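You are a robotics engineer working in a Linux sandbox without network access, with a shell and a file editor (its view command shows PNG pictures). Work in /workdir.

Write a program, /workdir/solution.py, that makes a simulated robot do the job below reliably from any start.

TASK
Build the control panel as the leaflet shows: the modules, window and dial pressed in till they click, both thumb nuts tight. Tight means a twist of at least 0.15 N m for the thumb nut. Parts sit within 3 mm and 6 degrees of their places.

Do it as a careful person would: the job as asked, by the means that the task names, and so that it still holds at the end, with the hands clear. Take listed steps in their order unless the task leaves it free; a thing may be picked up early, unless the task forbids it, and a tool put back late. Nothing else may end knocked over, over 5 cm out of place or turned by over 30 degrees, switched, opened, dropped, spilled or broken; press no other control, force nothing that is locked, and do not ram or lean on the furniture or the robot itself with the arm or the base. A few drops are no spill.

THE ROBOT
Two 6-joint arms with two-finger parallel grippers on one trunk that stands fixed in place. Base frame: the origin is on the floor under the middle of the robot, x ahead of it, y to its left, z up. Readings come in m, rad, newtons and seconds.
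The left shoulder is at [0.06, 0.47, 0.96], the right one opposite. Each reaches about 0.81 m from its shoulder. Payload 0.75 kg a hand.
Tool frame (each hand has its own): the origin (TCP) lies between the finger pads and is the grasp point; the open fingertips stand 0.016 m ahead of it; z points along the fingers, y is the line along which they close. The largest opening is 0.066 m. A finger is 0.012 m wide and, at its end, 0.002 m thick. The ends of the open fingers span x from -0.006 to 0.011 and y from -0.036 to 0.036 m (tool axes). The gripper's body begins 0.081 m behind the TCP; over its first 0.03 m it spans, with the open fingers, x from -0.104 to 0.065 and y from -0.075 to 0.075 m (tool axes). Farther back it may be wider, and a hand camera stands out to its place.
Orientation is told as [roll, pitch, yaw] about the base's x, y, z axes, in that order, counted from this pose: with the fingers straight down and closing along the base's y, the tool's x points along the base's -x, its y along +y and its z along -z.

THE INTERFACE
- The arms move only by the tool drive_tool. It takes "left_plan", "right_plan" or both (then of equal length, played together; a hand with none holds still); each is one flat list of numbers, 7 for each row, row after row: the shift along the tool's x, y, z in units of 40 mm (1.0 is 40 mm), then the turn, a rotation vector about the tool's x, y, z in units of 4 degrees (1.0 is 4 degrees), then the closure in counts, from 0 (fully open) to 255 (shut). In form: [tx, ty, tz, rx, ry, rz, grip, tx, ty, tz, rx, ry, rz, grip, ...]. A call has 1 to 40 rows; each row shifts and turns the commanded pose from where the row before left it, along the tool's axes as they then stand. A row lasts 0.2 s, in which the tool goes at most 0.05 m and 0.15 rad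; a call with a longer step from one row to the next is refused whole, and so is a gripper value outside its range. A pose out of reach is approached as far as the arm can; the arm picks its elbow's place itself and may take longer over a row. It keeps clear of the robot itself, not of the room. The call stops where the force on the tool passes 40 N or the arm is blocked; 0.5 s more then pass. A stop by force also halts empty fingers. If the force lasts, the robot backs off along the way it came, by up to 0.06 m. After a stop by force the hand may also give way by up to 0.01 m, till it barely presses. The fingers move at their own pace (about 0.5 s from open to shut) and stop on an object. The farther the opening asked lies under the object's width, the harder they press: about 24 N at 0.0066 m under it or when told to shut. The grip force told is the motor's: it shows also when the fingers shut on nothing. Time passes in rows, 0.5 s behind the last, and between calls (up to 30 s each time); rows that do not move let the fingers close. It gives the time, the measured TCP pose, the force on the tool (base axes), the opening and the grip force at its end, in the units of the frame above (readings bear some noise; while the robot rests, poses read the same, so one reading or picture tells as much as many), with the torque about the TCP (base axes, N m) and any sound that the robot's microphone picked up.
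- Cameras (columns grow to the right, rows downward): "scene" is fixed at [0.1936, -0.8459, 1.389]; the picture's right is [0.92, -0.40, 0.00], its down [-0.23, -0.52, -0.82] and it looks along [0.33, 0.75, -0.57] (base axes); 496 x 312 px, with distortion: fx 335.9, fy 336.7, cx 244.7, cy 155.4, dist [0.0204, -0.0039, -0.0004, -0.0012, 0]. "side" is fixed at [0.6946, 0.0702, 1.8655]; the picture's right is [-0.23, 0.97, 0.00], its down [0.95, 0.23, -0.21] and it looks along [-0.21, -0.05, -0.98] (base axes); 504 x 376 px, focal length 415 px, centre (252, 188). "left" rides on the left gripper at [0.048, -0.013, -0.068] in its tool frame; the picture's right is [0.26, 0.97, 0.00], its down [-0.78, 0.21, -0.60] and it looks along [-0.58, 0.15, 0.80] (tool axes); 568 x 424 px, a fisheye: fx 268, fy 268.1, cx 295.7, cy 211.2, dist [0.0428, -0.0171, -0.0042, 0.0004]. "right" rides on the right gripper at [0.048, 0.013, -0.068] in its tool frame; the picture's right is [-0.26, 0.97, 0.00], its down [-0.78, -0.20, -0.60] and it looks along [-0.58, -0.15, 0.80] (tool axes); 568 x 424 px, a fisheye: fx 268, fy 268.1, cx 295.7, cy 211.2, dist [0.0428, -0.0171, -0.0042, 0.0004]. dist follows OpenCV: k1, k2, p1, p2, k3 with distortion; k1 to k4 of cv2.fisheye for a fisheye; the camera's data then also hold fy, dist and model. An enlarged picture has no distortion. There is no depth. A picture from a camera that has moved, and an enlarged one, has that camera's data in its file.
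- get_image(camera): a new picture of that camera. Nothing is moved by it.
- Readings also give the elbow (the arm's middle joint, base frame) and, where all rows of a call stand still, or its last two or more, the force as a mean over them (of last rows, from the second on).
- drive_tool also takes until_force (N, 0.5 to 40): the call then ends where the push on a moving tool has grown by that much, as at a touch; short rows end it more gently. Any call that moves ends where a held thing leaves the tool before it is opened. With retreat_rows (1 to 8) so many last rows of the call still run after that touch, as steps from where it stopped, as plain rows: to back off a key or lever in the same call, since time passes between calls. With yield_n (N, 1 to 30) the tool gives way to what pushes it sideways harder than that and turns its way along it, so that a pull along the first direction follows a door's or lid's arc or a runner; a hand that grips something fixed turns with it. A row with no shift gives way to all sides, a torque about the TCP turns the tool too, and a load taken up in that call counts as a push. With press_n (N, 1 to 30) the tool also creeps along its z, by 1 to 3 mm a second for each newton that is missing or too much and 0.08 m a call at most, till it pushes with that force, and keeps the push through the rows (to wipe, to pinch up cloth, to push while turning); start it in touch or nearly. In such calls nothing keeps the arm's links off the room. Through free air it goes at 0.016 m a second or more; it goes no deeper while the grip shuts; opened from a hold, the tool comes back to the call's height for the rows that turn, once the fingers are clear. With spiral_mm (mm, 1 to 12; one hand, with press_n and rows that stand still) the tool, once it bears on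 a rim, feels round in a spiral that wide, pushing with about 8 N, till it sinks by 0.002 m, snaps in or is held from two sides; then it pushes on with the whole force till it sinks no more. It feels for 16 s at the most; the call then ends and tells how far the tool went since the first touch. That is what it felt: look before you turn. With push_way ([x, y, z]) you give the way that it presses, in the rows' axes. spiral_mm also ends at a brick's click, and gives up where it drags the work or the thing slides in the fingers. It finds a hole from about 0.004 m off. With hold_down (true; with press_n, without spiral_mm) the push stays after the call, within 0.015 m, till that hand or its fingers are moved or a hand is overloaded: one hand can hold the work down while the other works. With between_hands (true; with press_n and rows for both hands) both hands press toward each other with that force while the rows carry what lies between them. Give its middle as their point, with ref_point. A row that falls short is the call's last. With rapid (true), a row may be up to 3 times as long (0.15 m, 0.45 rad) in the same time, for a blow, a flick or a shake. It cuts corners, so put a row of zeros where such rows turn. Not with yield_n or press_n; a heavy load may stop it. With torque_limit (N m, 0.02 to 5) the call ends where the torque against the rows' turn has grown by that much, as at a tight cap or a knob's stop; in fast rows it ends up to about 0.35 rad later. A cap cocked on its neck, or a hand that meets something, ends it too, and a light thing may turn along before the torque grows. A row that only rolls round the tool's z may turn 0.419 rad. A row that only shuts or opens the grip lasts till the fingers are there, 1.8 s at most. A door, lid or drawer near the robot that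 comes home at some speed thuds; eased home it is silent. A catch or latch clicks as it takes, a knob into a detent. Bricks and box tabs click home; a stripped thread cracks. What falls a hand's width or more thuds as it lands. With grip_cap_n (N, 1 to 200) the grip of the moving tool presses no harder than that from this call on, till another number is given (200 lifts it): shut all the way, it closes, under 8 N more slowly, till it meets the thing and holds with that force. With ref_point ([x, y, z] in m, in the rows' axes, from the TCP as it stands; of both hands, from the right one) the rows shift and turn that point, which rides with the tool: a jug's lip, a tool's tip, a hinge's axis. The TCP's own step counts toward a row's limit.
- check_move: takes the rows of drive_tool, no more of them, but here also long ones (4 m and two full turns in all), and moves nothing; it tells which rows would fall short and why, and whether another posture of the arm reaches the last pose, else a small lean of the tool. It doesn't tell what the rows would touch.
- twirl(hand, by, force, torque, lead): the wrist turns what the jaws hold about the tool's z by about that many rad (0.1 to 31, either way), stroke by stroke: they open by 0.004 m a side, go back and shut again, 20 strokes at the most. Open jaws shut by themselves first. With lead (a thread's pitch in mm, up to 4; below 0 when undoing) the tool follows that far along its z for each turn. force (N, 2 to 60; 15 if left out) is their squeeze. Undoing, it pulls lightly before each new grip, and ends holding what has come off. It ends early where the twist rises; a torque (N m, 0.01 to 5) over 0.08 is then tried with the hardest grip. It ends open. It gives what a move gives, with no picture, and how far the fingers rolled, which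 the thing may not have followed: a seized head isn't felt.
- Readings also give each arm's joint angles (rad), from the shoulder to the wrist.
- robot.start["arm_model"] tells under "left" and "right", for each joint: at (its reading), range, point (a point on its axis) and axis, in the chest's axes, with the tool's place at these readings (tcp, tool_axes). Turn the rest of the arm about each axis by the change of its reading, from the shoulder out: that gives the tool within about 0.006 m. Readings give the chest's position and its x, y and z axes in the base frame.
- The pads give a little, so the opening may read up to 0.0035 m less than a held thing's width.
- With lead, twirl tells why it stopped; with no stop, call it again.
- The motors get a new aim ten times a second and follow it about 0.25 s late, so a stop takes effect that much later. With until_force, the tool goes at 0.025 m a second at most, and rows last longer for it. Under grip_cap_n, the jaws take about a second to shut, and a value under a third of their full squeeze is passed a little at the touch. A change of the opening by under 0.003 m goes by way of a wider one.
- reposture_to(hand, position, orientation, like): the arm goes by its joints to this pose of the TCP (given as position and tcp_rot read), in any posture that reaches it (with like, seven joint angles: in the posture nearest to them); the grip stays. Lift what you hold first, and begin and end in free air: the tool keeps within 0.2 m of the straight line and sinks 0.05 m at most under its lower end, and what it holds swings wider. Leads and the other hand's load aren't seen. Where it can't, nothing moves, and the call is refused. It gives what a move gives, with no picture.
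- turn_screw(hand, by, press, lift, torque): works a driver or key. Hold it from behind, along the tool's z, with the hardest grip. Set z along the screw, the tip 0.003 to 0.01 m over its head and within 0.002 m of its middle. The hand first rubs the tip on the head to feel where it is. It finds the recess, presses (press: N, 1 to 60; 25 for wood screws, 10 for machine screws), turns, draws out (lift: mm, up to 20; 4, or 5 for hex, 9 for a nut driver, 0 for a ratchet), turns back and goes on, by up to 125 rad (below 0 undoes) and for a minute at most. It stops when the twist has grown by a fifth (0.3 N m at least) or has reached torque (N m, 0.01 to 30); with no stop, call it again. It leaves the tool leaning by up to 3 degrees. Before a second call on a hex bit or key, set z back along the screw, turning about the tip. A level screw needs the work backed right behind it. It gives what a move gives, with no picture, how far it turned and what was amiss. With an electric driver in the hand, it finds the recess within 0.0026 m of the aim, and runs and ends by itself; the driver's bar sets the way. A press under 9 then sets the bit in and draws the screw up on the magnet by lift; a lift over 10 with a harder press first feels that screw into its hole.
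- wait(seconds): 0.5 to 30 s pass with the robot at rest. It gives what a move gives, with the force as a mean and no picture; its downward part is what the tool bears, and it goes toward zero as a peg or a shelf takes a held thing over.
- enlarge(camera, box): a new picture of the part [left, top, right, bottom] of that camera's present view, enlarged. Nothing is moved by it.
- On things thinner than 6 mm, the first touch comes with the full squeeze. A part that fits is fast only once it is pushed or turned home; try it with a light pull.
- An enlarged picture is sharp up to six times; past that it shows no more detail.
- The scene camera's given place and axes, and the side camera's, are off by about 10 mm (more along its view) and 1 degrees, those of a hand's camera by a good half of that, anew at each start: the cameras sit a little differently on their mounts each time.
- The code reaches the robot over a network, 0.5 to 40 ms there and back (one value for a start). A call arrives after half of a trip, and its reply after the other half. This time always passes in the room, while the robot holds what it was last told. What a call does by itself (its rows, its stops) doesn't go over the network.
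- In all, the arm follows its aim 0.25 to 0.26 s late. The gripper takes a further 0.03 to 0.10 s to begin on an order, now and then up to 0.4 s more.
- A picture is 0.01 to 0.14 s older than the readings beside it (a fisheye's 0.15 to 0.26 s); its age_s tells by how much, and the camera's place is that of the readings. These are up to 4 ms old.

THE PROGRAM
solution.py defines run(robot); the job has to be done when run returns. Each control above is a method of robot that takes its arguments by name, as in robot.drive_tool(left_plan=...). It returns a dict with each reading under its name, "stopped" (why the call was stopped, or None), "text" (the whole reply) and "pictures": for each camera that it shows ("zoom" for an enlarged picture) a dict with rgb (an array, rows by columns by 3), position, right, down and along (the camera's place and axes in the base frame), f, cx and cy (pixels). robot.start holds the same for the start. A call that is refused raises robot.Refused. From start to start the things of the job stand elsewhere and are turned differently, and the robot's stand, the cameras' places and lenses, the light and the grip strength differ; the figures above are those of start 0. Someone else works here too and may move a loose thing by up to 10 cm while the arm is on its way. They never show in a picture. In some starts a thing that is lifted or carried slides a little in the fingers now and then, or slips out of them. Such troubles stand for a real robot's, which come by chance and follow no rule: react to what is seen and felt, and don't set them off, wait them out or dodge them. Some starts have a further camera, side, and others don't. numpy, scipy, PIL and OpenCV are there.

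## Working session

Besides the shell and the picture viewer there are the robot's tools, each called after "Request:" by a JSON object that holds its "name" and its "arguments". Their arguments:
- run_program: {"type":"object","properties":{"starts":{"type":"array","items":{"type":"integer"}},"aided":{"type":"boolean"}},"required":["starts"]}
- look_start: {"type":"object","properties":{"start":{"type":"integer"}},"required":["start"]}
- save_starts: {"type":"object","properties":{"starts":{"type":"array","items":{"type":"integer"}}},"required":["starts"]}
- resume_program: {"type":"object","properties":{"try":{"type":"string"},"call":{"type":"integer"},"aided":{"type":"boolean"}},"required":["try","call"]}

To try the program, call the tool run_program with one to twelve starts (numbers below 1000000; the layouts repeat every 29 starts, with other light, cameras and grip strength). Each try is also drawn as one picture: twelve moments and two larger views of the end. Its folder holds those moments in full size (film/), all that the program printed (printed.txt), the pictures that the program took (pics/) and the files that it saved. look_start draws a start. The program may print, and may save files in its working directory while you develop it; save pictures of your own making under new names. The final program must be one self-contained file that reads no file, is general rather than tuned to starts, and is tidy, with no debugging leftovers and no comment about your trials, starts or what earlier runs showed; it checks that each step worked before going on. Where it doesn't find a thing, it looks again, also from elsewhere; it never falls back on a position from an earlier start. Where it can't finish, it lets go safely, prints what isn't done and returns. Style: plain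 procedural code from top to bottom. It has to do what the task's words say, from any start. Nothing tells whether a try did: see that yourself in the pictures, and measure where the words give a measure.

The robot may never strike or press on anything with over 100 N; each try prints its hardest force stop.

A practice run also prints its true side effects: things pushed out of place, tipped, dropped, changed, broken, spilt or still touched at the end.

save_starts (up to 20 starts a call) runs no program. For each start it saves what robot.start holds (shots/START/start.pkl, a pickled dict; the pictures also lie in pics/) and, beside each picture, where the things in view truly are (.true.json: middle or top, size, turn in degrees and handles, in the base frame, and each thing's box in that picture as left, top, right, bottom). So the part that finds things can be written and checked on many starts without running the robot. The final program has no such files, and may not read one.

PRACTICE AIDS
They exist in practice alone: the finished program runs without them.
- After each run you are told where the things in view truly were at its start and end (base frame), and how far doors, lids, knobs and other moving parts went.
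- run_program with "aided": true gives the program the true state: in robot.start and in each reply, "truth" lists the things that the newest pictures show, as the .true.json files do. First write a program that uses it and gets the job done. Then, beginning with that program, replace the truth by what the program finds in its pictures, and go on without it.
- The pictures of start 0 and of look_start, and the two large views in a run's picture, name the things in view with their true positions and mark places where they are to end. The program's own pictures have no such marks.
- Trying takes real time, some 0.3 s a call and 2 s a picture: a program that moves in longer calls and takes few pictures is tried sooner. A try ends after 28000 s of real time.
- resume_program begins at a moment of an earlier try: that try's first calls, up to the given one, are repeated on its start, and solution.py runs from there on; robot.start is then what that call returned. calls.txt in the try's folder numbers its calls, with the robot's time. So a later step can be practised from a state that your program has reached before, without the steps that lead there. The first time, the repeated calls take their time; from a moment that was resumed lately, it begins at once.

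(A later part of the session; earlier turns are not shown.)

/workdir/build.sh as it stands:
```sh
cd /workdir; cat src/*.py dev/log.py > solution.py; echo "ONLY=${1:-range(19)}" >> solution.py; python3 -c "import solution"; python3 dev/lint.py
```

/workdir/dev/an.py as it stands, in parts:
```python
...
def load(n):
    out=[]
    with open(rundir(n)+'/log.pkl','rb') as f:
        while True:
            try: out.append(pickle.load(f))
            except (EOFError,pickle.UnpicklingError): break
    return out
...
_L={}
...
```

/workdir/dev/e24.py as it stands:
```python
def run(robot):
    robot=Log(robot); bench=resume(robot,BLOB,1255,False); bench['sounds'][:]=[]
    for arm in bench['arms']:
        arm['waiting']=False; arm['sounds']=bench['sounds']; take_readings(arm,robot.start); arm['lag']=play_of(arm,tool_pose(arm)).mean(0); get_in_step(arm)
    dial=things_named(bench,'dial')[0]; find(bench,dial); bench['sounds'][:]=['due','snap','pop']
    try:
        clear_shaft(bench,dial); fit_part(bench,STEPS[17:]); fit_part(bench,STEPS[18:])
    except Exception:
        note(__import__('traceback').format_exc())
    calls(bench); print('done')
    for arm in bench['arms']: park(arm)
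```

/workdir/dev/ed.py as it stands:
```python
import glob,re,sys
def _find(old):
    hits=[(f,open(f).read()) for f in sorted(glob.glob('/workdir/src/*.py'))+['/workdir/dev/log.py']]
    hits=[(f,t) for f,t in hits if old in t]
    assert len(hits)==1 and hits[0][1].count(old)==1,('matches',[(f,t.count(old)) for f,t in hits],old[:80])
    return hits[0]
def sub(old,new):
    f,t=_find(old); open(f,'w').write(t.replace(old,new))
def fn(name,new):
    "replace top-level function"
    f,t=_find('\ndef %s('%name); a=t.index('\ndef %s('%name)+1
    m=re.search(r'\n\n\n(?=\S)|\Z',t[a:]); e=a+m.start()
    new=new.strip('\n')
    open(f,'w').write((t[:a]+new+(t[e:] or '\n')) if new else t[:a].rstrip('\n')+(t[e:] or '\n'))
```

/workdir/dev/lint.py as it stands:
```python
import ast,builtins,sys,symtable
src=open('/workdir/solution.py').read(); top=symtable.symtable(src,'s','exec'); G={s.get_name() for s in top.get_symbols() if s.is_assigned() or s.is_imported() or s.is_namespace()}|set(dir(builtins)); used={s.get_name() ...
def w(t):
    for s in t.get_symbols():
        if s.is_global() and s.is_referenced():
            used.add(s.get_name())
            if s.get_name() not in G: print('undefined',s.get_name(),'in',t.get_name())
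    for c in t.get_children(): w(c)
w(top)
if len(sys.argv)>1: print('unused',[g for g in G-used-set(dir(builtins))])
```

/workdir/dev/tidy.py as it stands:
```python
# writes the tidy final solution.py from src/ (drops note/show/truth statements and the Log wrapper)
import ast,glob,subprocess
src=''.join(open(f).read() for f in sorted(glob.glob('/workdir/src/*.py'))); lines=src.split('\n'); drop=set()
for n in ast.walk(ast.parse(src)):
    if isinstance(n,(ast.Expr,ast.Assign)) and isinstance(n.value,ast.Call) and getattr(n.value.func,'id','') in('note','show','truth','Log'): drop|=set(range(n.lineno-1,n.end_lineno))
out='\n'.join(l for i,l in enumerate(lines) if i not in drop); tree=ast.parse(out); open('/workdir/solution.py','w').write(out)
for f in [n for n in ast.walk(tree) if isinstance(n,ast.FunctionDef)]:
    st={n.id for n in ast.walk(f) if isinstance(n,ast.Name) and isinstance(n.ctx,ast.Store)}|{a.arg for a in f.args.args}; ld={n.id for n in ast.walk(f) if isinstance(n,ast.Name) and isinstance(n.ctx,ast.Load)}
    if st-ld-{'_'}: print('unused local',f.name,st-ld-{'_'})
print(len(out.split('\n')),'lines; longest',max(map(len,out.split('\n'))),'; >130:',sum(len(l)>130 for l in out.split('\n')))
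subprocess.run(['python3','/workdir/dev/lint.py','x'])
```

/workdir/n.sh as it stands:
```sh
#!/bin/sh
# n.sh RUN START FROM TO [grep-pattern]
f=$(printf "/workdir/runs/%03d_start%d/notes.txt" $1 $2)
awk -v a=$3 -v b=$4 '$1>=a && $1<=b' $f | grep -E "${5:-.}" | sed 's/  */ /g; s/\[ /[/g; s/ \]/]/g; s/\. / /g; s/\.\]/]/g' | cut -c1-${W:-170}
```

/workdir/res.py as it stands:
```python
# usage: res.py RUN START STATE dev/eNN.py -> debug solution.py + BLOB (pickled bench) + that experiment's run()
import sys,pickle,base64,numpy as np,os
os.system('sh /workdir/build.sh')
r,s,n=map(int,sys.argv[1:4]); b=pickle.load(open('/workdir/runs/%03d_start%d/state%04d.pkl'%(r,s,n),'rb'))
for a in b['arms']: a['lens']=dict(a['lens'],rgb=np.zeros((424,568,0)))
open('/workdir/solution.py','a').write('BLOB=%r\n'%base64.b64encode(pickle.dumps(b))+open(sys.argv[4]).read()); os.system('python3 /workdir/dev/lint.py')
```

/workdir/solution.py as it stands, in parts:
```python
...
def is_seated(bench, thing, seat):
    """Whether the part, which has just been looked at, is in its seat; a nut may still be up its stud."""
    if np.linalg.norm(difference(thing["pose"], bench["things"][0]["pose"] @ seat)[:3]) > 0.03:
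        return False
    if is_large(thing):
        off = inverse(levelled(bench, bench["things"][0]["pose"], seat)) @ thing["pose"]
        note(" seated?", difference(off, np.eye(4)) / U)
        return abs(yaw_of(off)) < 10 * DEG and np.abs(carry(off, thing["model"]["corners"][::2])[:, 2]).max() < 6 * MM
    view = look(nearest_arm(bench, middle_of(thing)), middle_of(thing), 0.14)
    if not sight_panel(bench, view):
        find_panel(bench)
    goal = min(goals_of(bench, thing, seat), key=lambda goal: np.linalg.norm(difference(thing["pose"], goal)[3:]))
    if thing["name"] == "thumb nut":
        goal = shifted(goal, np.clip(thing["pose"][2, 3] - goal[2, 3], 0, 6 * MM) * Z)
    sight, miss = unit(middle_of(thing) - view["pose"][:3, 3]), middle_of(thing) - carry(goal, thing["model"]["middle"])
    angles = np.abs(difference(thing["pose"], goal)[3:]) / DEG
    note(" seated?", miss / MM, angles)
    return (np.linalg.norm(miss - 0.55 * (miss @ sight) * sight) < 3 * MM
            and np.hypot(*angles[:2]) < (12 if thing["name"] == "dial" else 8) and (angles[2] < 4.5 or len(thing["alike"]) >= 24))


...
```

```bash
cd /workdir; cat > tmp/ap2.py <<'E'
import re,glob,sys,numpy as np
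np.set_printoptions(precision=1,suppress=True,linewidth=200)
for r in sys.argv[1:]:
    N=[];E=[];LO=[];T={}
    for d in sorted(glob.glob('/workdir/runs/%03d_*'%int(r))):
        A=[]
        for l in open(d+'/notes.txt'):
            w=l.split()
            if len(w)>1 and w[1]=='approach': A.append(np.array(re.findall(r'\[(.*?)\]',l)[0].split(),float))
            elif A and 'TEXT' not in l: N.append(len(A)); E.append(A[-1]); LO.append(max(a[2] for a in A)); A=[]
            if len(w)>1 and w[1]=='try': T[w[2]]=T.get(w[2],0)+1
    E=np.array(E); P=[1,10,50,90,99]
    print(r,np.bincount(N),'end z',np.percentile(E[:,2],P),'xy',np.percentile(np.hypot(*E[:,:2].T),P),'lowest',np.percentile(LO,P)); print('  ',T)
E
python3 tmp/ap2.py 35 38 39 45
```

```text
35 [  0 357 218  92  70  46  50   3   3   3   2] end z [-1.4 -1.   0.1  1.2  2.2] xy [0.1 0.2 0.6 1.1 2. ] lowest [-1.2 -0.9  0.5  2.9  5.6]
   {'circuit': 15, 'selector': 12, 'display': 12, 'buzzer': 12, 'coding': 13, 'relay': 39, 'grey': 48, 'green': 12, 'red': 12, 'light': 18, 'fascia': 12, 'thumb': 27, 'window': 27}
38 [  0 384 220 111  79  46  48   2   3   1   1   2   2] end z [-1.5 -1.   0.1  1.3  3.5] xy [0.1 0.2 0.6 1.1 2.1] lowest [-1.3 -0.9  0.5  3.   5.7]
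   {'circuit': 13, 'selector': 12, 'display': 13, 'buzzer': 12, 'coding': 13, 'relay': 31, 'grey': 48, 'green': 12, 'red': 12, 'light': 28, 'fascia': 12, 'thumb': 24, 'window': 25}
39 [  0 302 195  88  75  42  51   0   2   2   1   1   1   0   1] end z [-1.6 -1.   0.1  1.2  3.4] xy [0.1 0.2 0.6 1.1 2.3] lowest [-1.2 -0.9  0.6  3.2  5.8]
   {'circuit': 12, 'selector': 11, 'display': 12, 'buzzer': 11, 'coding': 12, 'relay': 22, 'grey': 44, 'green': 11, 'red': 11, 'light': 26, 'fascia': 11, 'thumb': 22, 'window': 9}
45 [  0 404 217 100  92  62  39   2   6   1   0   1   0   0   0   1] end z [-1.8 -1.1 -0.1  1.2  2.1] xy [0.1 0.2 0.6 1.1 1.7] lowest [-1.2 -1.   0.5  2.8  4.6]
   {'circuit': 16, 'selector': 12, 'display': 12, 'buzzer': 12, 'coding': 14, 'relay': 25, 'grey': 48, 'green': 12, 'red': 12, 'light': 34, 'fascia': 12, 'thumb': 24, 'switch': 12, 'window': 7}
```

```bash
cd /workdir; W=110 ./n.sh 45 253 1222 1240 | grep -v mark; for s in 232 234 236 238 241 243 245 247 250 253 256 259; do echo -n "$s: "; awk '/STEP 17/{f=1} /STEP 18/{f=0} f' runs/045_start$s/notes.txt | awk '/seat cost/{g=1} /STEP/{if(g)printf " | "; g=0} g&&/approach/{sub(/.*approach /,""); sub(/\].*/,"]"); printf "%s",$0}' | sed -E 's/\[ /[/g'; echo; done; python3 res.py 39 185 1200 dev/e24.py
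```

```text
1222 approach [-0.6 1.3 0] -0.20 [4 -16 5 3 -2 -9]
1224 approach [0.5 0.6 -1.1] 0.06 [-6 -7 -9 -1 5 -4]
1226 approach [0.7 -0.8 1] 0.04 [-6 -6 -17 2 9 -4]
1228 approach [0.4 -0.7 2] -0.06 [-5 -11 -11 3 5 -6]
1230 approach [-0.9 0.7 -1.9] -0.24 [-5 -8 -5 1 4 -8]
1232 approach [-0.8 -0.4 -0.2] -0.07 [-4 -14 2 3 -4 -7]
1234 approach [1.6 -1.8 2.6] -0.02 [5 -5 -25 0 12 -5]
1235 TEXT heard: pop
1236 TROUBLE the selector switch has come loose
232:  | [0.4 0.2 -1. ] | 
234: [0.2 -1.1 -1.2][-0.2 -0.2 -0.7] | 
236:  | [-0.4 -0.1 -0.8] | [0.3 -1.8 0.4][0.9 -0.1 2.3][0.8 -0.5 1.4][-0.4 0.5 -1.3][0.5 -2.3 1.4][-0.3 -0.9 1.6][0.2 0.2 0.4] | 
238: [0.1 0.4 -0.2] | [0.2 -0.9 -0.1][0.4 0.6 -0.7][0.3 -1. 1.2][0.4 -0.6 2.4][0.6 -0.6 0.9][-0.6 0.8 -2.1][0.7 -0.2 0. ][-0.5 -0.1 -0.3] | 
241:  | [-0. -0.4 -0.7] | [0.1 -1. -0.1][-0.5 -0.5 0.4][0.6 -0.4 1.1][0.6 -0.3 1.1][0.1 -0.2 2.1] | 
243:  | [0.5 0. 2.7][0.9 -0.5 0.8][-0.4 0.5 -0.9][0.9 -1.9 1.5][-0.8 -0.2 0.4][0.7 -1.1 1. ][1.4 -1.4 1.9][0.3 0.1 1.4] | [-0.4 0.5 -0.2][1.5 -2.3 2.6][0.8 -1.5 2.7][-0.2 0.3 -1. ] |  | [0.3 -1.5 -0.3][0.2 1.3 1. ][1.1 -0.1 2.5][-0.6 1.9 -1.9][2.4 -1.4 1.3][0.3 0.2 0.2] | 
245: [1.9 2. 2. ][0.9 1.2 1.2][-1. -1. -1.3][-0.5 -0.1 -1.5] | [0.2 -0.8 0. ][1.2 -1. 2.5][-0.7 -0.3 -0.8][0.5 -0. -1.1] | 
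247: [2.8 2. 2.2][-1.1 -0.3 -1.5][-0.5 0. -1.5][-0.5 0.1 1.2] | [1.6 -0.9 2.2][-0.2 -0.4 0.3] | 
250:  | [-0.2 0.7 -0.6][-0.1 -2.6 2.2][0.7 1.5 -1.4][-0.7 -0.9 -0.8][0.1 1. 0.4][-0.1 -1.5 1.9][0.3 1.1 -0.6][-0.4 -1.5 0.6][0.8 1. -1.2][-0.3 -1.3 -0.5][1.4 0.2 1.6][-1. -0.6 1.2][0.8 1. -0.8][-0.2 -1.4 0.7][0.7 0.7 -0.5] | 
253:  | [-0.6 1.3 0. ][0.5 0.6 -1.1][0.7 -0.8 1. ][0.4 -0.7 2. ][-0.9 0.7 -1.9][-0.8 -0.4 -0.2][1.6 -1.8 2.6] | [1.2 -1. 2. ][0.5 -1.6 2.3][1.4 -1.3 1.7][0.2 0. -1. ] | [1.4 -1.8 0.9][2.5 -0.8 2. ][-1. 1.4 -1.1][0.8 -1.2 1.2][-0.3 0.7 0.5][-1. 1.1 -1.4][-0.6 -1.1 1.9][0.7 0. 1.6] | 
256:  | [0.6 0.3 0.1][-0.5 0.2 -1.2][0.8 -1. 1.9][0.5 -0.5 2.2][0.3 0.1 0.9] | 
259:  | [0.5 -0.2 0.4][-0.2 0.3 -0.2] | [0.4 -0.4 -0.4][-0.2 -0.2 0.3] | 
```

Request:
{"name": "resume_program", "arguments": {"try": "039_start185", "call": 1255}}

```text
start 185: the program ran to its end; ended at 2236 s after 172 calls; force stops 0; side effects: none; picture: runs/046_start185/film.png
truly, at the start (base frame, m): panel housing middle [0.536, -0.01, 0.771], turned -93.0 degrees; circuit board middle [0.401, 0.002, 0.767], turned -93.0 degrees; grey push button middle [0.639, 0.19, 0.764], turned -85.0 degrees; grey push button middle [0.631, 0.305, 0.764], turned 93.0 degrees; grey push button middle [0.473, 0.425, 0.764], turned -47.0 degrees; grey push button middle [0.63, 0.069, 0.764], turned 100.0 degrees; green push button middle [0.546, 0.165, 0.764], turned -30.0 degrees; red push button middle [0.34, 0.282, 0.764], turned 142.0 degrees; light ring middle [0.656, 0.356, 0.754], turned -49.0 degrees; fascia middle [0.489, -0.256, 0.764], turned -3.0 degrees; display module middle [0.554, 0.449, 0.756], turned -48.0 degrees; selector switch middle [0.417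, 0.306, 0.767], turned 2.0 degrees; relay middle [0.585, 0.371, 0.757], turned -14.0 degrees; relay middle [0.33, 0.114, 0.757], turned 67.0 degrees; coding plug middle [0.514, 0.326, 0.757], turned 126.0 degrees; buzzer middle [0.385, 0.429, 0.756], turned 136.0 degrees
truly, at the end (base frame, m): panel housing middle [0.509, -0.019, 0.771], turned -87.0 degrees; circuit board middle [0.509, -0.018, 0.766], turned -88.0 degrees; grey push button middle [0.487, -0.079, 0.774], turned -108.0 degrees; grey push button middle [0.484, -0.023, 0.774], turned 12.0 degrees; grey push button middle [0.486, -0.051, 0.774], turned -147.0 degrees; grey push button middle [0.484, 0.005, 0.774], turned 32.0 degrees; green push button middle [0.488, -0.113, 0.774], turned -90.0 degrees; red push button middle [0.535, -0.117, 0.774], turned 83.0 degrees; fascia middle [0.51, -0.018, 0.775], turned -87.0 degrees; display module middle [0.531, -0.049, 0.768], turned -88.0 degrees; display window middle [0.531, -0.049, 0.784], turned -88.0 degrees; thumb nut middle [0.515, -0.157, 0.789], turned 12.0 degrees; thumb nut middle [0.503, 0.119, 0.789], turned 41.0 degrees; programme dial middle [0.506, 0.067, 0.793], turned -87.0 degrees; empty tape core middle [0.66, -0.71, 0.984], turned 90.0 degrees
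done
```

```bash
cd /workdir && W=110 ./n.sh 46 185 1270 1500 | grep -v "mark\|press\|examine\|hover" | head -60
```

```text
1271 hold 0.49 [1.9 -0.8 -2.4 -0.7 2.2 -1.3]
1271 hold 0.49 [1.9 -0.8 -2.4 -0.7 2.2 -1.3]
1271 hold 0.67 [0.3 0.7 -2.9 -2.9 5.7 0.4]
1272 meeting 11.06 [180 -20 -40] 0.00
1276 held 0.86 [-0.6 0.3 -0.7 -1.3 -0.7 -0.2]
1277 take [0.2 0.6 0.5 0.3 0.5 0]
1278 gap 26.80 28.00
1279 TEXT heard: pop
1284 hold 0.87 [0.4 -0.1 -0.3 0.3 0.7 0.3]
1286 set down [2.1 -0.1 0.7 0.1 -0.2 -0.1]
1291 hand back 4.03
1293 held 0.85 [-1.1 1.2 0.4 3.9 1.4 0.1]
1294 take [-0.6 -0.3 1.6 -0.1 0 -0.2]
1295 gap 4.60 6.00
1302 hold 0.73 [-0.1 0.5 -1.3 0.2 -0.5 -0.2]
1303 panel 0.88 [0.4 -1.1 1.2 0.2 0.3 -0]
1304 approach [-1.3 -0.6 -0.7] -0.35 [7 -14 5 3 -7 -9]
1305 approach [0 -1 3.4] 0.03 [7 -12 -12 5 9 -6]
1307 approach [0.9 -1.7 0.6] 0.08 [5 -11 -8 5 -5 -3]
1308 approach [0.8 -0.9 2.3] 0.05 [5 -13 -10 7 -8 -4]
1310 approach [0.4 0.2 -1] 0.10 [5 -9 -10 -0 2 -1]
1311 down 0 [-0.7 0.3 0.9]
1312 down 0 [-1.2 0.5 -2.6]
1313 down 0 [-0.5 -0.2 -2.9]
1314 down 0 [-0.7 0.2 -5.8]
1315 down 0 [-0.7 -0 -6.5]
1316 down 0 [-0.2 -0.6 -7.5]
1317 down 0 [-0.3 -0.4 -10.1]
1318 down 0 [0.1 -0.7 -11.2]
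1319 down 0 [0.4 -0.8 -12.3]
1320 down 0 [0.6 -1.1 -13.5]
1320 try switch with its ring 0 0 lean 10 -13.55 ['due']
1321 approach [0.8 -0.4 2.3] 0.03 [-3 -20 -9 2 3 -4]
1323 approach [-0.6 0.2 0.2] -0.08 [-5 -15 1 3 -3 -6]
1324 down 0 [0.1 0.4 -0.1]
1325 down 0 [-0.1 0.3 -1.2]
1326 down 0 [-0.3 -0 -2.7]
1327 down 0 [-0.3 -0 -3.7]
1328 down 0 [-0.1 -0.1 -4.1]
1329 TEXT heard: snap
1329 down 0 [-0.4 -0.2 -5]
1329 try selector switch 0 0 lean 10 -5.02 ['due', 'snap']
1332 STEP 17 dial 0 call 1332 t=2094 cpu=10
1335 plan left 0.43 lean 10.97 width 46.00 stretch 422.01
1339 approach [0.5 -0.2 0.1] -0.21 [6 -7 -4 -5 -2 -1]
1340 gap 45.20 46.00
1342 hold 0.85 [-0.4 -0.1 -0.3 0.3 0.9 0.6]
1342 seat cost 0.28 detour 3.17
1345 hold 0.74 [-0 0.1 0.4 -0.1 0 -0.2]
1346 panel 0.90 [-0.7 0.9 0.8 0.2 -0.1 -0]
1347 approach [-0.8 -1 -0.1] -0.15 [6 -12 -1 -0 -5 3]
1349 approach [-0.2 0.4 -0.6] 0.05 [5 -14 4 -1 -8 3]
1353 STEP 17 dial 1 call 1353 t=2122 cpu=11
1360 panel 0.93 [-0 0.4 -0.4 0.1 -0.3 0.1]
1360 seated? [0.1 -0.9 2.2] [0.3 0.3 0.3]
1360 tap dial 0.15
1364 approach [-0.4 -0.9 0.5] 0.08 [5 -11 -5 2 -1 5]
1367 TEXT heard: snap
1369 DONE dial ['due', 'snap']
1369 STEP 18 window 0 call 1369 t=2147 cpu=18
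```

```bash
cd /workdir/dev && python3 - <<'E'
from ed import *
sub('angles[2] < 4.5 or','angles[2] < 5 or')
E
cd /workdir; python3 - <<'E'
import sys; sys.path.insert(0,'dev')
import an,collections
C=collections.Counter()
for s in (232,238,247,253,245):
    for nm,kw,r,_ in an.load((45,s)):
        C[nm,str(r.get('heard'))]+=1
    an._L.clear()
print(C)
E
python3 dev/tidy.py; wc solution.py; awk '/taking the dial off again/{f=1} /sliding the panel into reach/{f=0} f' solution.py; awk 'length>130' solution.py | wc -l; sed -n 1,30p solution.py
```

```text
Counter({('drive_tool', 'None'): 5417, ('enlarge', 'None'): 1220, ('reposture_to', 'None'): 828, ('drive_tool', 'snap'): 48, ('drive_tool', 'pop'): 14, ('start', 'None'): 5})
unused ['run']
2526 lines; longest 130 ; >130: 0
  2525  16240 125805 solution.py
# ---------------------------------------------------------------- taking the dial off again

def closeness(tool, other):
    """The cost of the nearness of two hands' bodies."""
    distance = np.linalg.norm(carry(tool, PALM)[:, None] - carry(other, PALM), axis=2).min()
    return (max(0.085 - distance, 0) / 0.008) ** 2


def best_meeting(bench, hold, helper):
    """Where the helper can best grip the held switch's body from under the ring: the switch's pose, and that grip."""
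    grips = grips_of({"pinches": box_pinches(28, 28, 4.5)})[0]
    grips = grips[np.abs(grips[:, 2, 2] - np.sin(15 * DEG)) < 0.01]
    angles = np.mgrid[0:360:15, -40:21:10, -70:71:10].reshape(3, -1).T
    place = (hold["arm"]["shoulder"] + helper["shoulder"]) / 2 * [1, 1, 0] + [0.3, 0, bench["station"][2, 3] + 0.2]
    poses = np.array([frame(rotation, place) for rotation in Rotation.from_euler("zyx", angles, degrees=True).as_matrix()])
    costs = strain(hold["arm"], poses @ hold["grip"])[:, None] + strain(helper, poses[:, None] @ grips)
    costs += [closeness(hold["grip"], grip) for grip in grips]
    i, j = np.unravel_index(costs.argmin(), costs.shape)
    return poses[i], grips[j]


def drawn_back(tool, distance):
    return tool @ frame(None, -distance * Z)


def sight_held(hold, others):
    """Brings an open hand near to what the other hand holds, and looks at it. Tells whether it is there."""
    arm, thing = hold["arm"], hold["thing"]
    tool = thing["pose"] @ hold["grip"]
    set_gap(arm, FULL_GAP)
    move(arm, shifted(drawn_back(tool, 0.1), 0.02 * Z), drawn_back(tool, 0.045), rest=2)
    view = look(arm, middle_of(thing), 0.05)
    guesses = [thing["pose"] @ frame(turn((a * X + b * Y) * DEG)) for a in (0, -6, 6) for b in (0, -6, 6)]
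    found = max((seek(view, thing["model"], guess, 7, 0, others, 4) for guess in guesses), key=lambda found: found["share"])
    if found["share"] > 0.55:
        thing["pose"] = found["pose"]
    return found["share"] > 0.55


def close_on_held(hold):
    """Shuts the fingers on what the other hand holds. Tells whether they have it."""
    arm = hold["arm"]
    tool = aim = hold["thing"]["pose"] @ hold["grip"]
    set_gap(arm, opening(hold["width"], 8))
    for _ in range(4):
        move(arm, drawn_back(aim, 0.025), aim, pace=0.25, rest=1)
        miss = difference(tool, tool_pose(arm))
        if np.linalg.norm(miss[:3]) < 1.8 * MM:
            break
        aim = nudged(aim, 0.7 * miss)
    set_gap(arm, 0)
    drive(arm, [], 3)
    return abs(arm["gap"] + PADS_GIVE - hold["width"]) < 3 * MM


def back_off(arm):
    """Opens a hand that has met the other one, and draws it back."""
    relax(arm)
    set_gap(arm, FULL_GAP)
    drive(arm, [], 3)
    move(arm, drawn_back(tool_pose(arm), 0.08), pace=0.4)


def take_over(hold, others=()):
    """Grips what the other hand holds, with a second try if need be. Tells whether that has come about."""
    for _ in range(2):
        if sight_held(hold, others) and close_on_held(hold):
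            return True
        back_off(hold["arm"])
    park(hold["arm"])
    return False


def pull_apart(bench, hold):
    """Pulls the held dial off the switch in the other hand, and puts it down while that hand waits aside."""
    arm, helper, switch = bench["hold"]["arm"], hold["arm"], hold["thing"]
    tool = tool_pose(helper)
    lean, twist = lean_and_twist(helper, tool)
    aside = np.r_[helper["shoulder"][:2] + [0.45, 0], tool[2, 3] + 0.03]
    helper["waiting"] = True
    try:
        for distance in (0.02, 0.04):
            move(arm, shifted(tool_pose(arm), distance * switch["pose"][:3, 2]), pace=0.1, rest=1)
        move(helper, posed(helper, aside, turn(np.sign(aside[1]) * Z) @ lean, twist))
        put_down(bench, best_stopover(bench, bench["hold"])[1])
    except RuntimeError:
        let_go(bench)
    finally:
        bench["hold"], helper["waiting"] = hold, False
    park(arm)
    move(helper, tool, rest=2)
    switch["pose"] = tool_pose(helper) @ inverse(hold["grip"])


def hand_back(bench, arm, seat):
    """Takes the switch from the other hand by its shaft. Tells which of its goals is the handiest then."""
    helper, switch = bench["hold"]["arm"], bench["hold"]["thing"]
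    grips, widths, _ = grips_of(switch)
    costs, which = seating_costs(arm, switch, goals_of(bench, switch, seat), grips, widths, danger_zones(height_map(bench)))
    costs += strain(arm, switch["pose"] @ grips) + [closeness(bench["hold"]["grip"], grip) for grip in grips]
    hold = dict(bench["hold"], arm=arm, grip=grips[costs.argmin()], width=widths[0])
    if not take_over(hold):
        raise RuntimeError("the fingers missed its shaft")
    bench["hold"] = hold
    back_off(helper)
    park(helper)
    return which[costs.argmin()]


def put_back(bench, selector, which):
    """Lowers the held switch with its ring through the fascia, and then into its socket."""
    hold, seat = bench["hold"], selector["seat"]
    bench["sounds"][:] = ["due"]
    travel(bench, hold["arm"], hover_over(hold["thing"], goals_of(bench, selector, seat)[which], hold["grip"]))
    goal = take_aim(bench, seat, which)
    for enough in (10, 0.5):
        if not feel_in(bench, goal, sum(TRIES, []), enough):
            raise RuntimeError("it doesn't go into its seat")
        hold["thing"] = selector
    release(bench, hold["arm"], opening(hold["width"], 3))


def take_off_dial(bench, dial):
    """Takes the dial from the panel to the mat. If the selector switch comes out with it, parts them and puts that back."""
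    selector, ring = things_named(bench, "selector switch") + things_named(bench, "light ring")
    switch = dict(new_thing("switch with its ring", selector["pose"]), origin=selector["pose"])
    dial_hold = plan_grip(bench, dial, dial["pose"][None])
    arm, helper = sorted(bench["arms"], key=lambda arm: arm is not dial_hold["arm"])
    pick_up(bench, dial_hold)
    lift(arm, 0.06)
    if "snap" in bench["sounds"]:
        grip = frame(turn(Z * (yaw_of(dial["pose"]) - yaw_of(switch["pose"]))), 24 * MM * Z) @ dial_hold["grip"]
        hold = dict(dial_hold, thing=switch, grip=grip, stops=plan_route(bench, switch, dial["pose"][None])[1])
        pose, grip = best_meeting(bench, hold, helper)
        travel(bench, arm, pose @ hold["grip"])
        switch["pose"] = tool_pose(arm) @ inverse(hold["grip"])
        helping = dict(hold, arm=helper, grip=grip, width=28 * MM)
        if take_over(helping, [(DIAL, tool_pose(arm) @ inverse(dial_hold["grip"]))]):
            try:
                pull_apart(bench, helping)
                selector["pose"] = ring["pose"] = None
                put_back(bench, selector, hand_back(bench, arm, selector["seat"]))
            except RuntimeError as trouble:
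                raise LookupError(f"the selector switch can't be put back: {trouble}") from trouble
            return
    put_down(bench, best_stopover(bench, dial_hold)[1])


0
"""Builds the control panel of the leaflet with two arms and their hand cameras."""
import re
from contextlib import suppress

import cv2
import numpy as np
from scipy import ndimage
from scipy.optimize import least_squares
from scipy.spatial.transform import Rotation

MM = 0.001
DEG = np.pi / 180
X, Y, Z = np.eye(3)


# ---------------------------------------------------------------- poses

def unit(v):
    return v / (np.linalg.norm(v, axis=-1, keepdims=True) + 1e-12)


def turn(vector):
    return cv2.Rodrigues(np.asarray(vector, float))[0]


def turn_vector(rotation):
    return Rotation.from_matrix(rotation).as_rotvec()


def frame(rotation=None, place=(0, 0, 0)):
```

```bash
cd /workdir; cp solution.py solution_tidy_047.py; cp -r src src_047; df -h . | tail -1
```

```text
/dev/vda        252G   21G   61G  26% /
```

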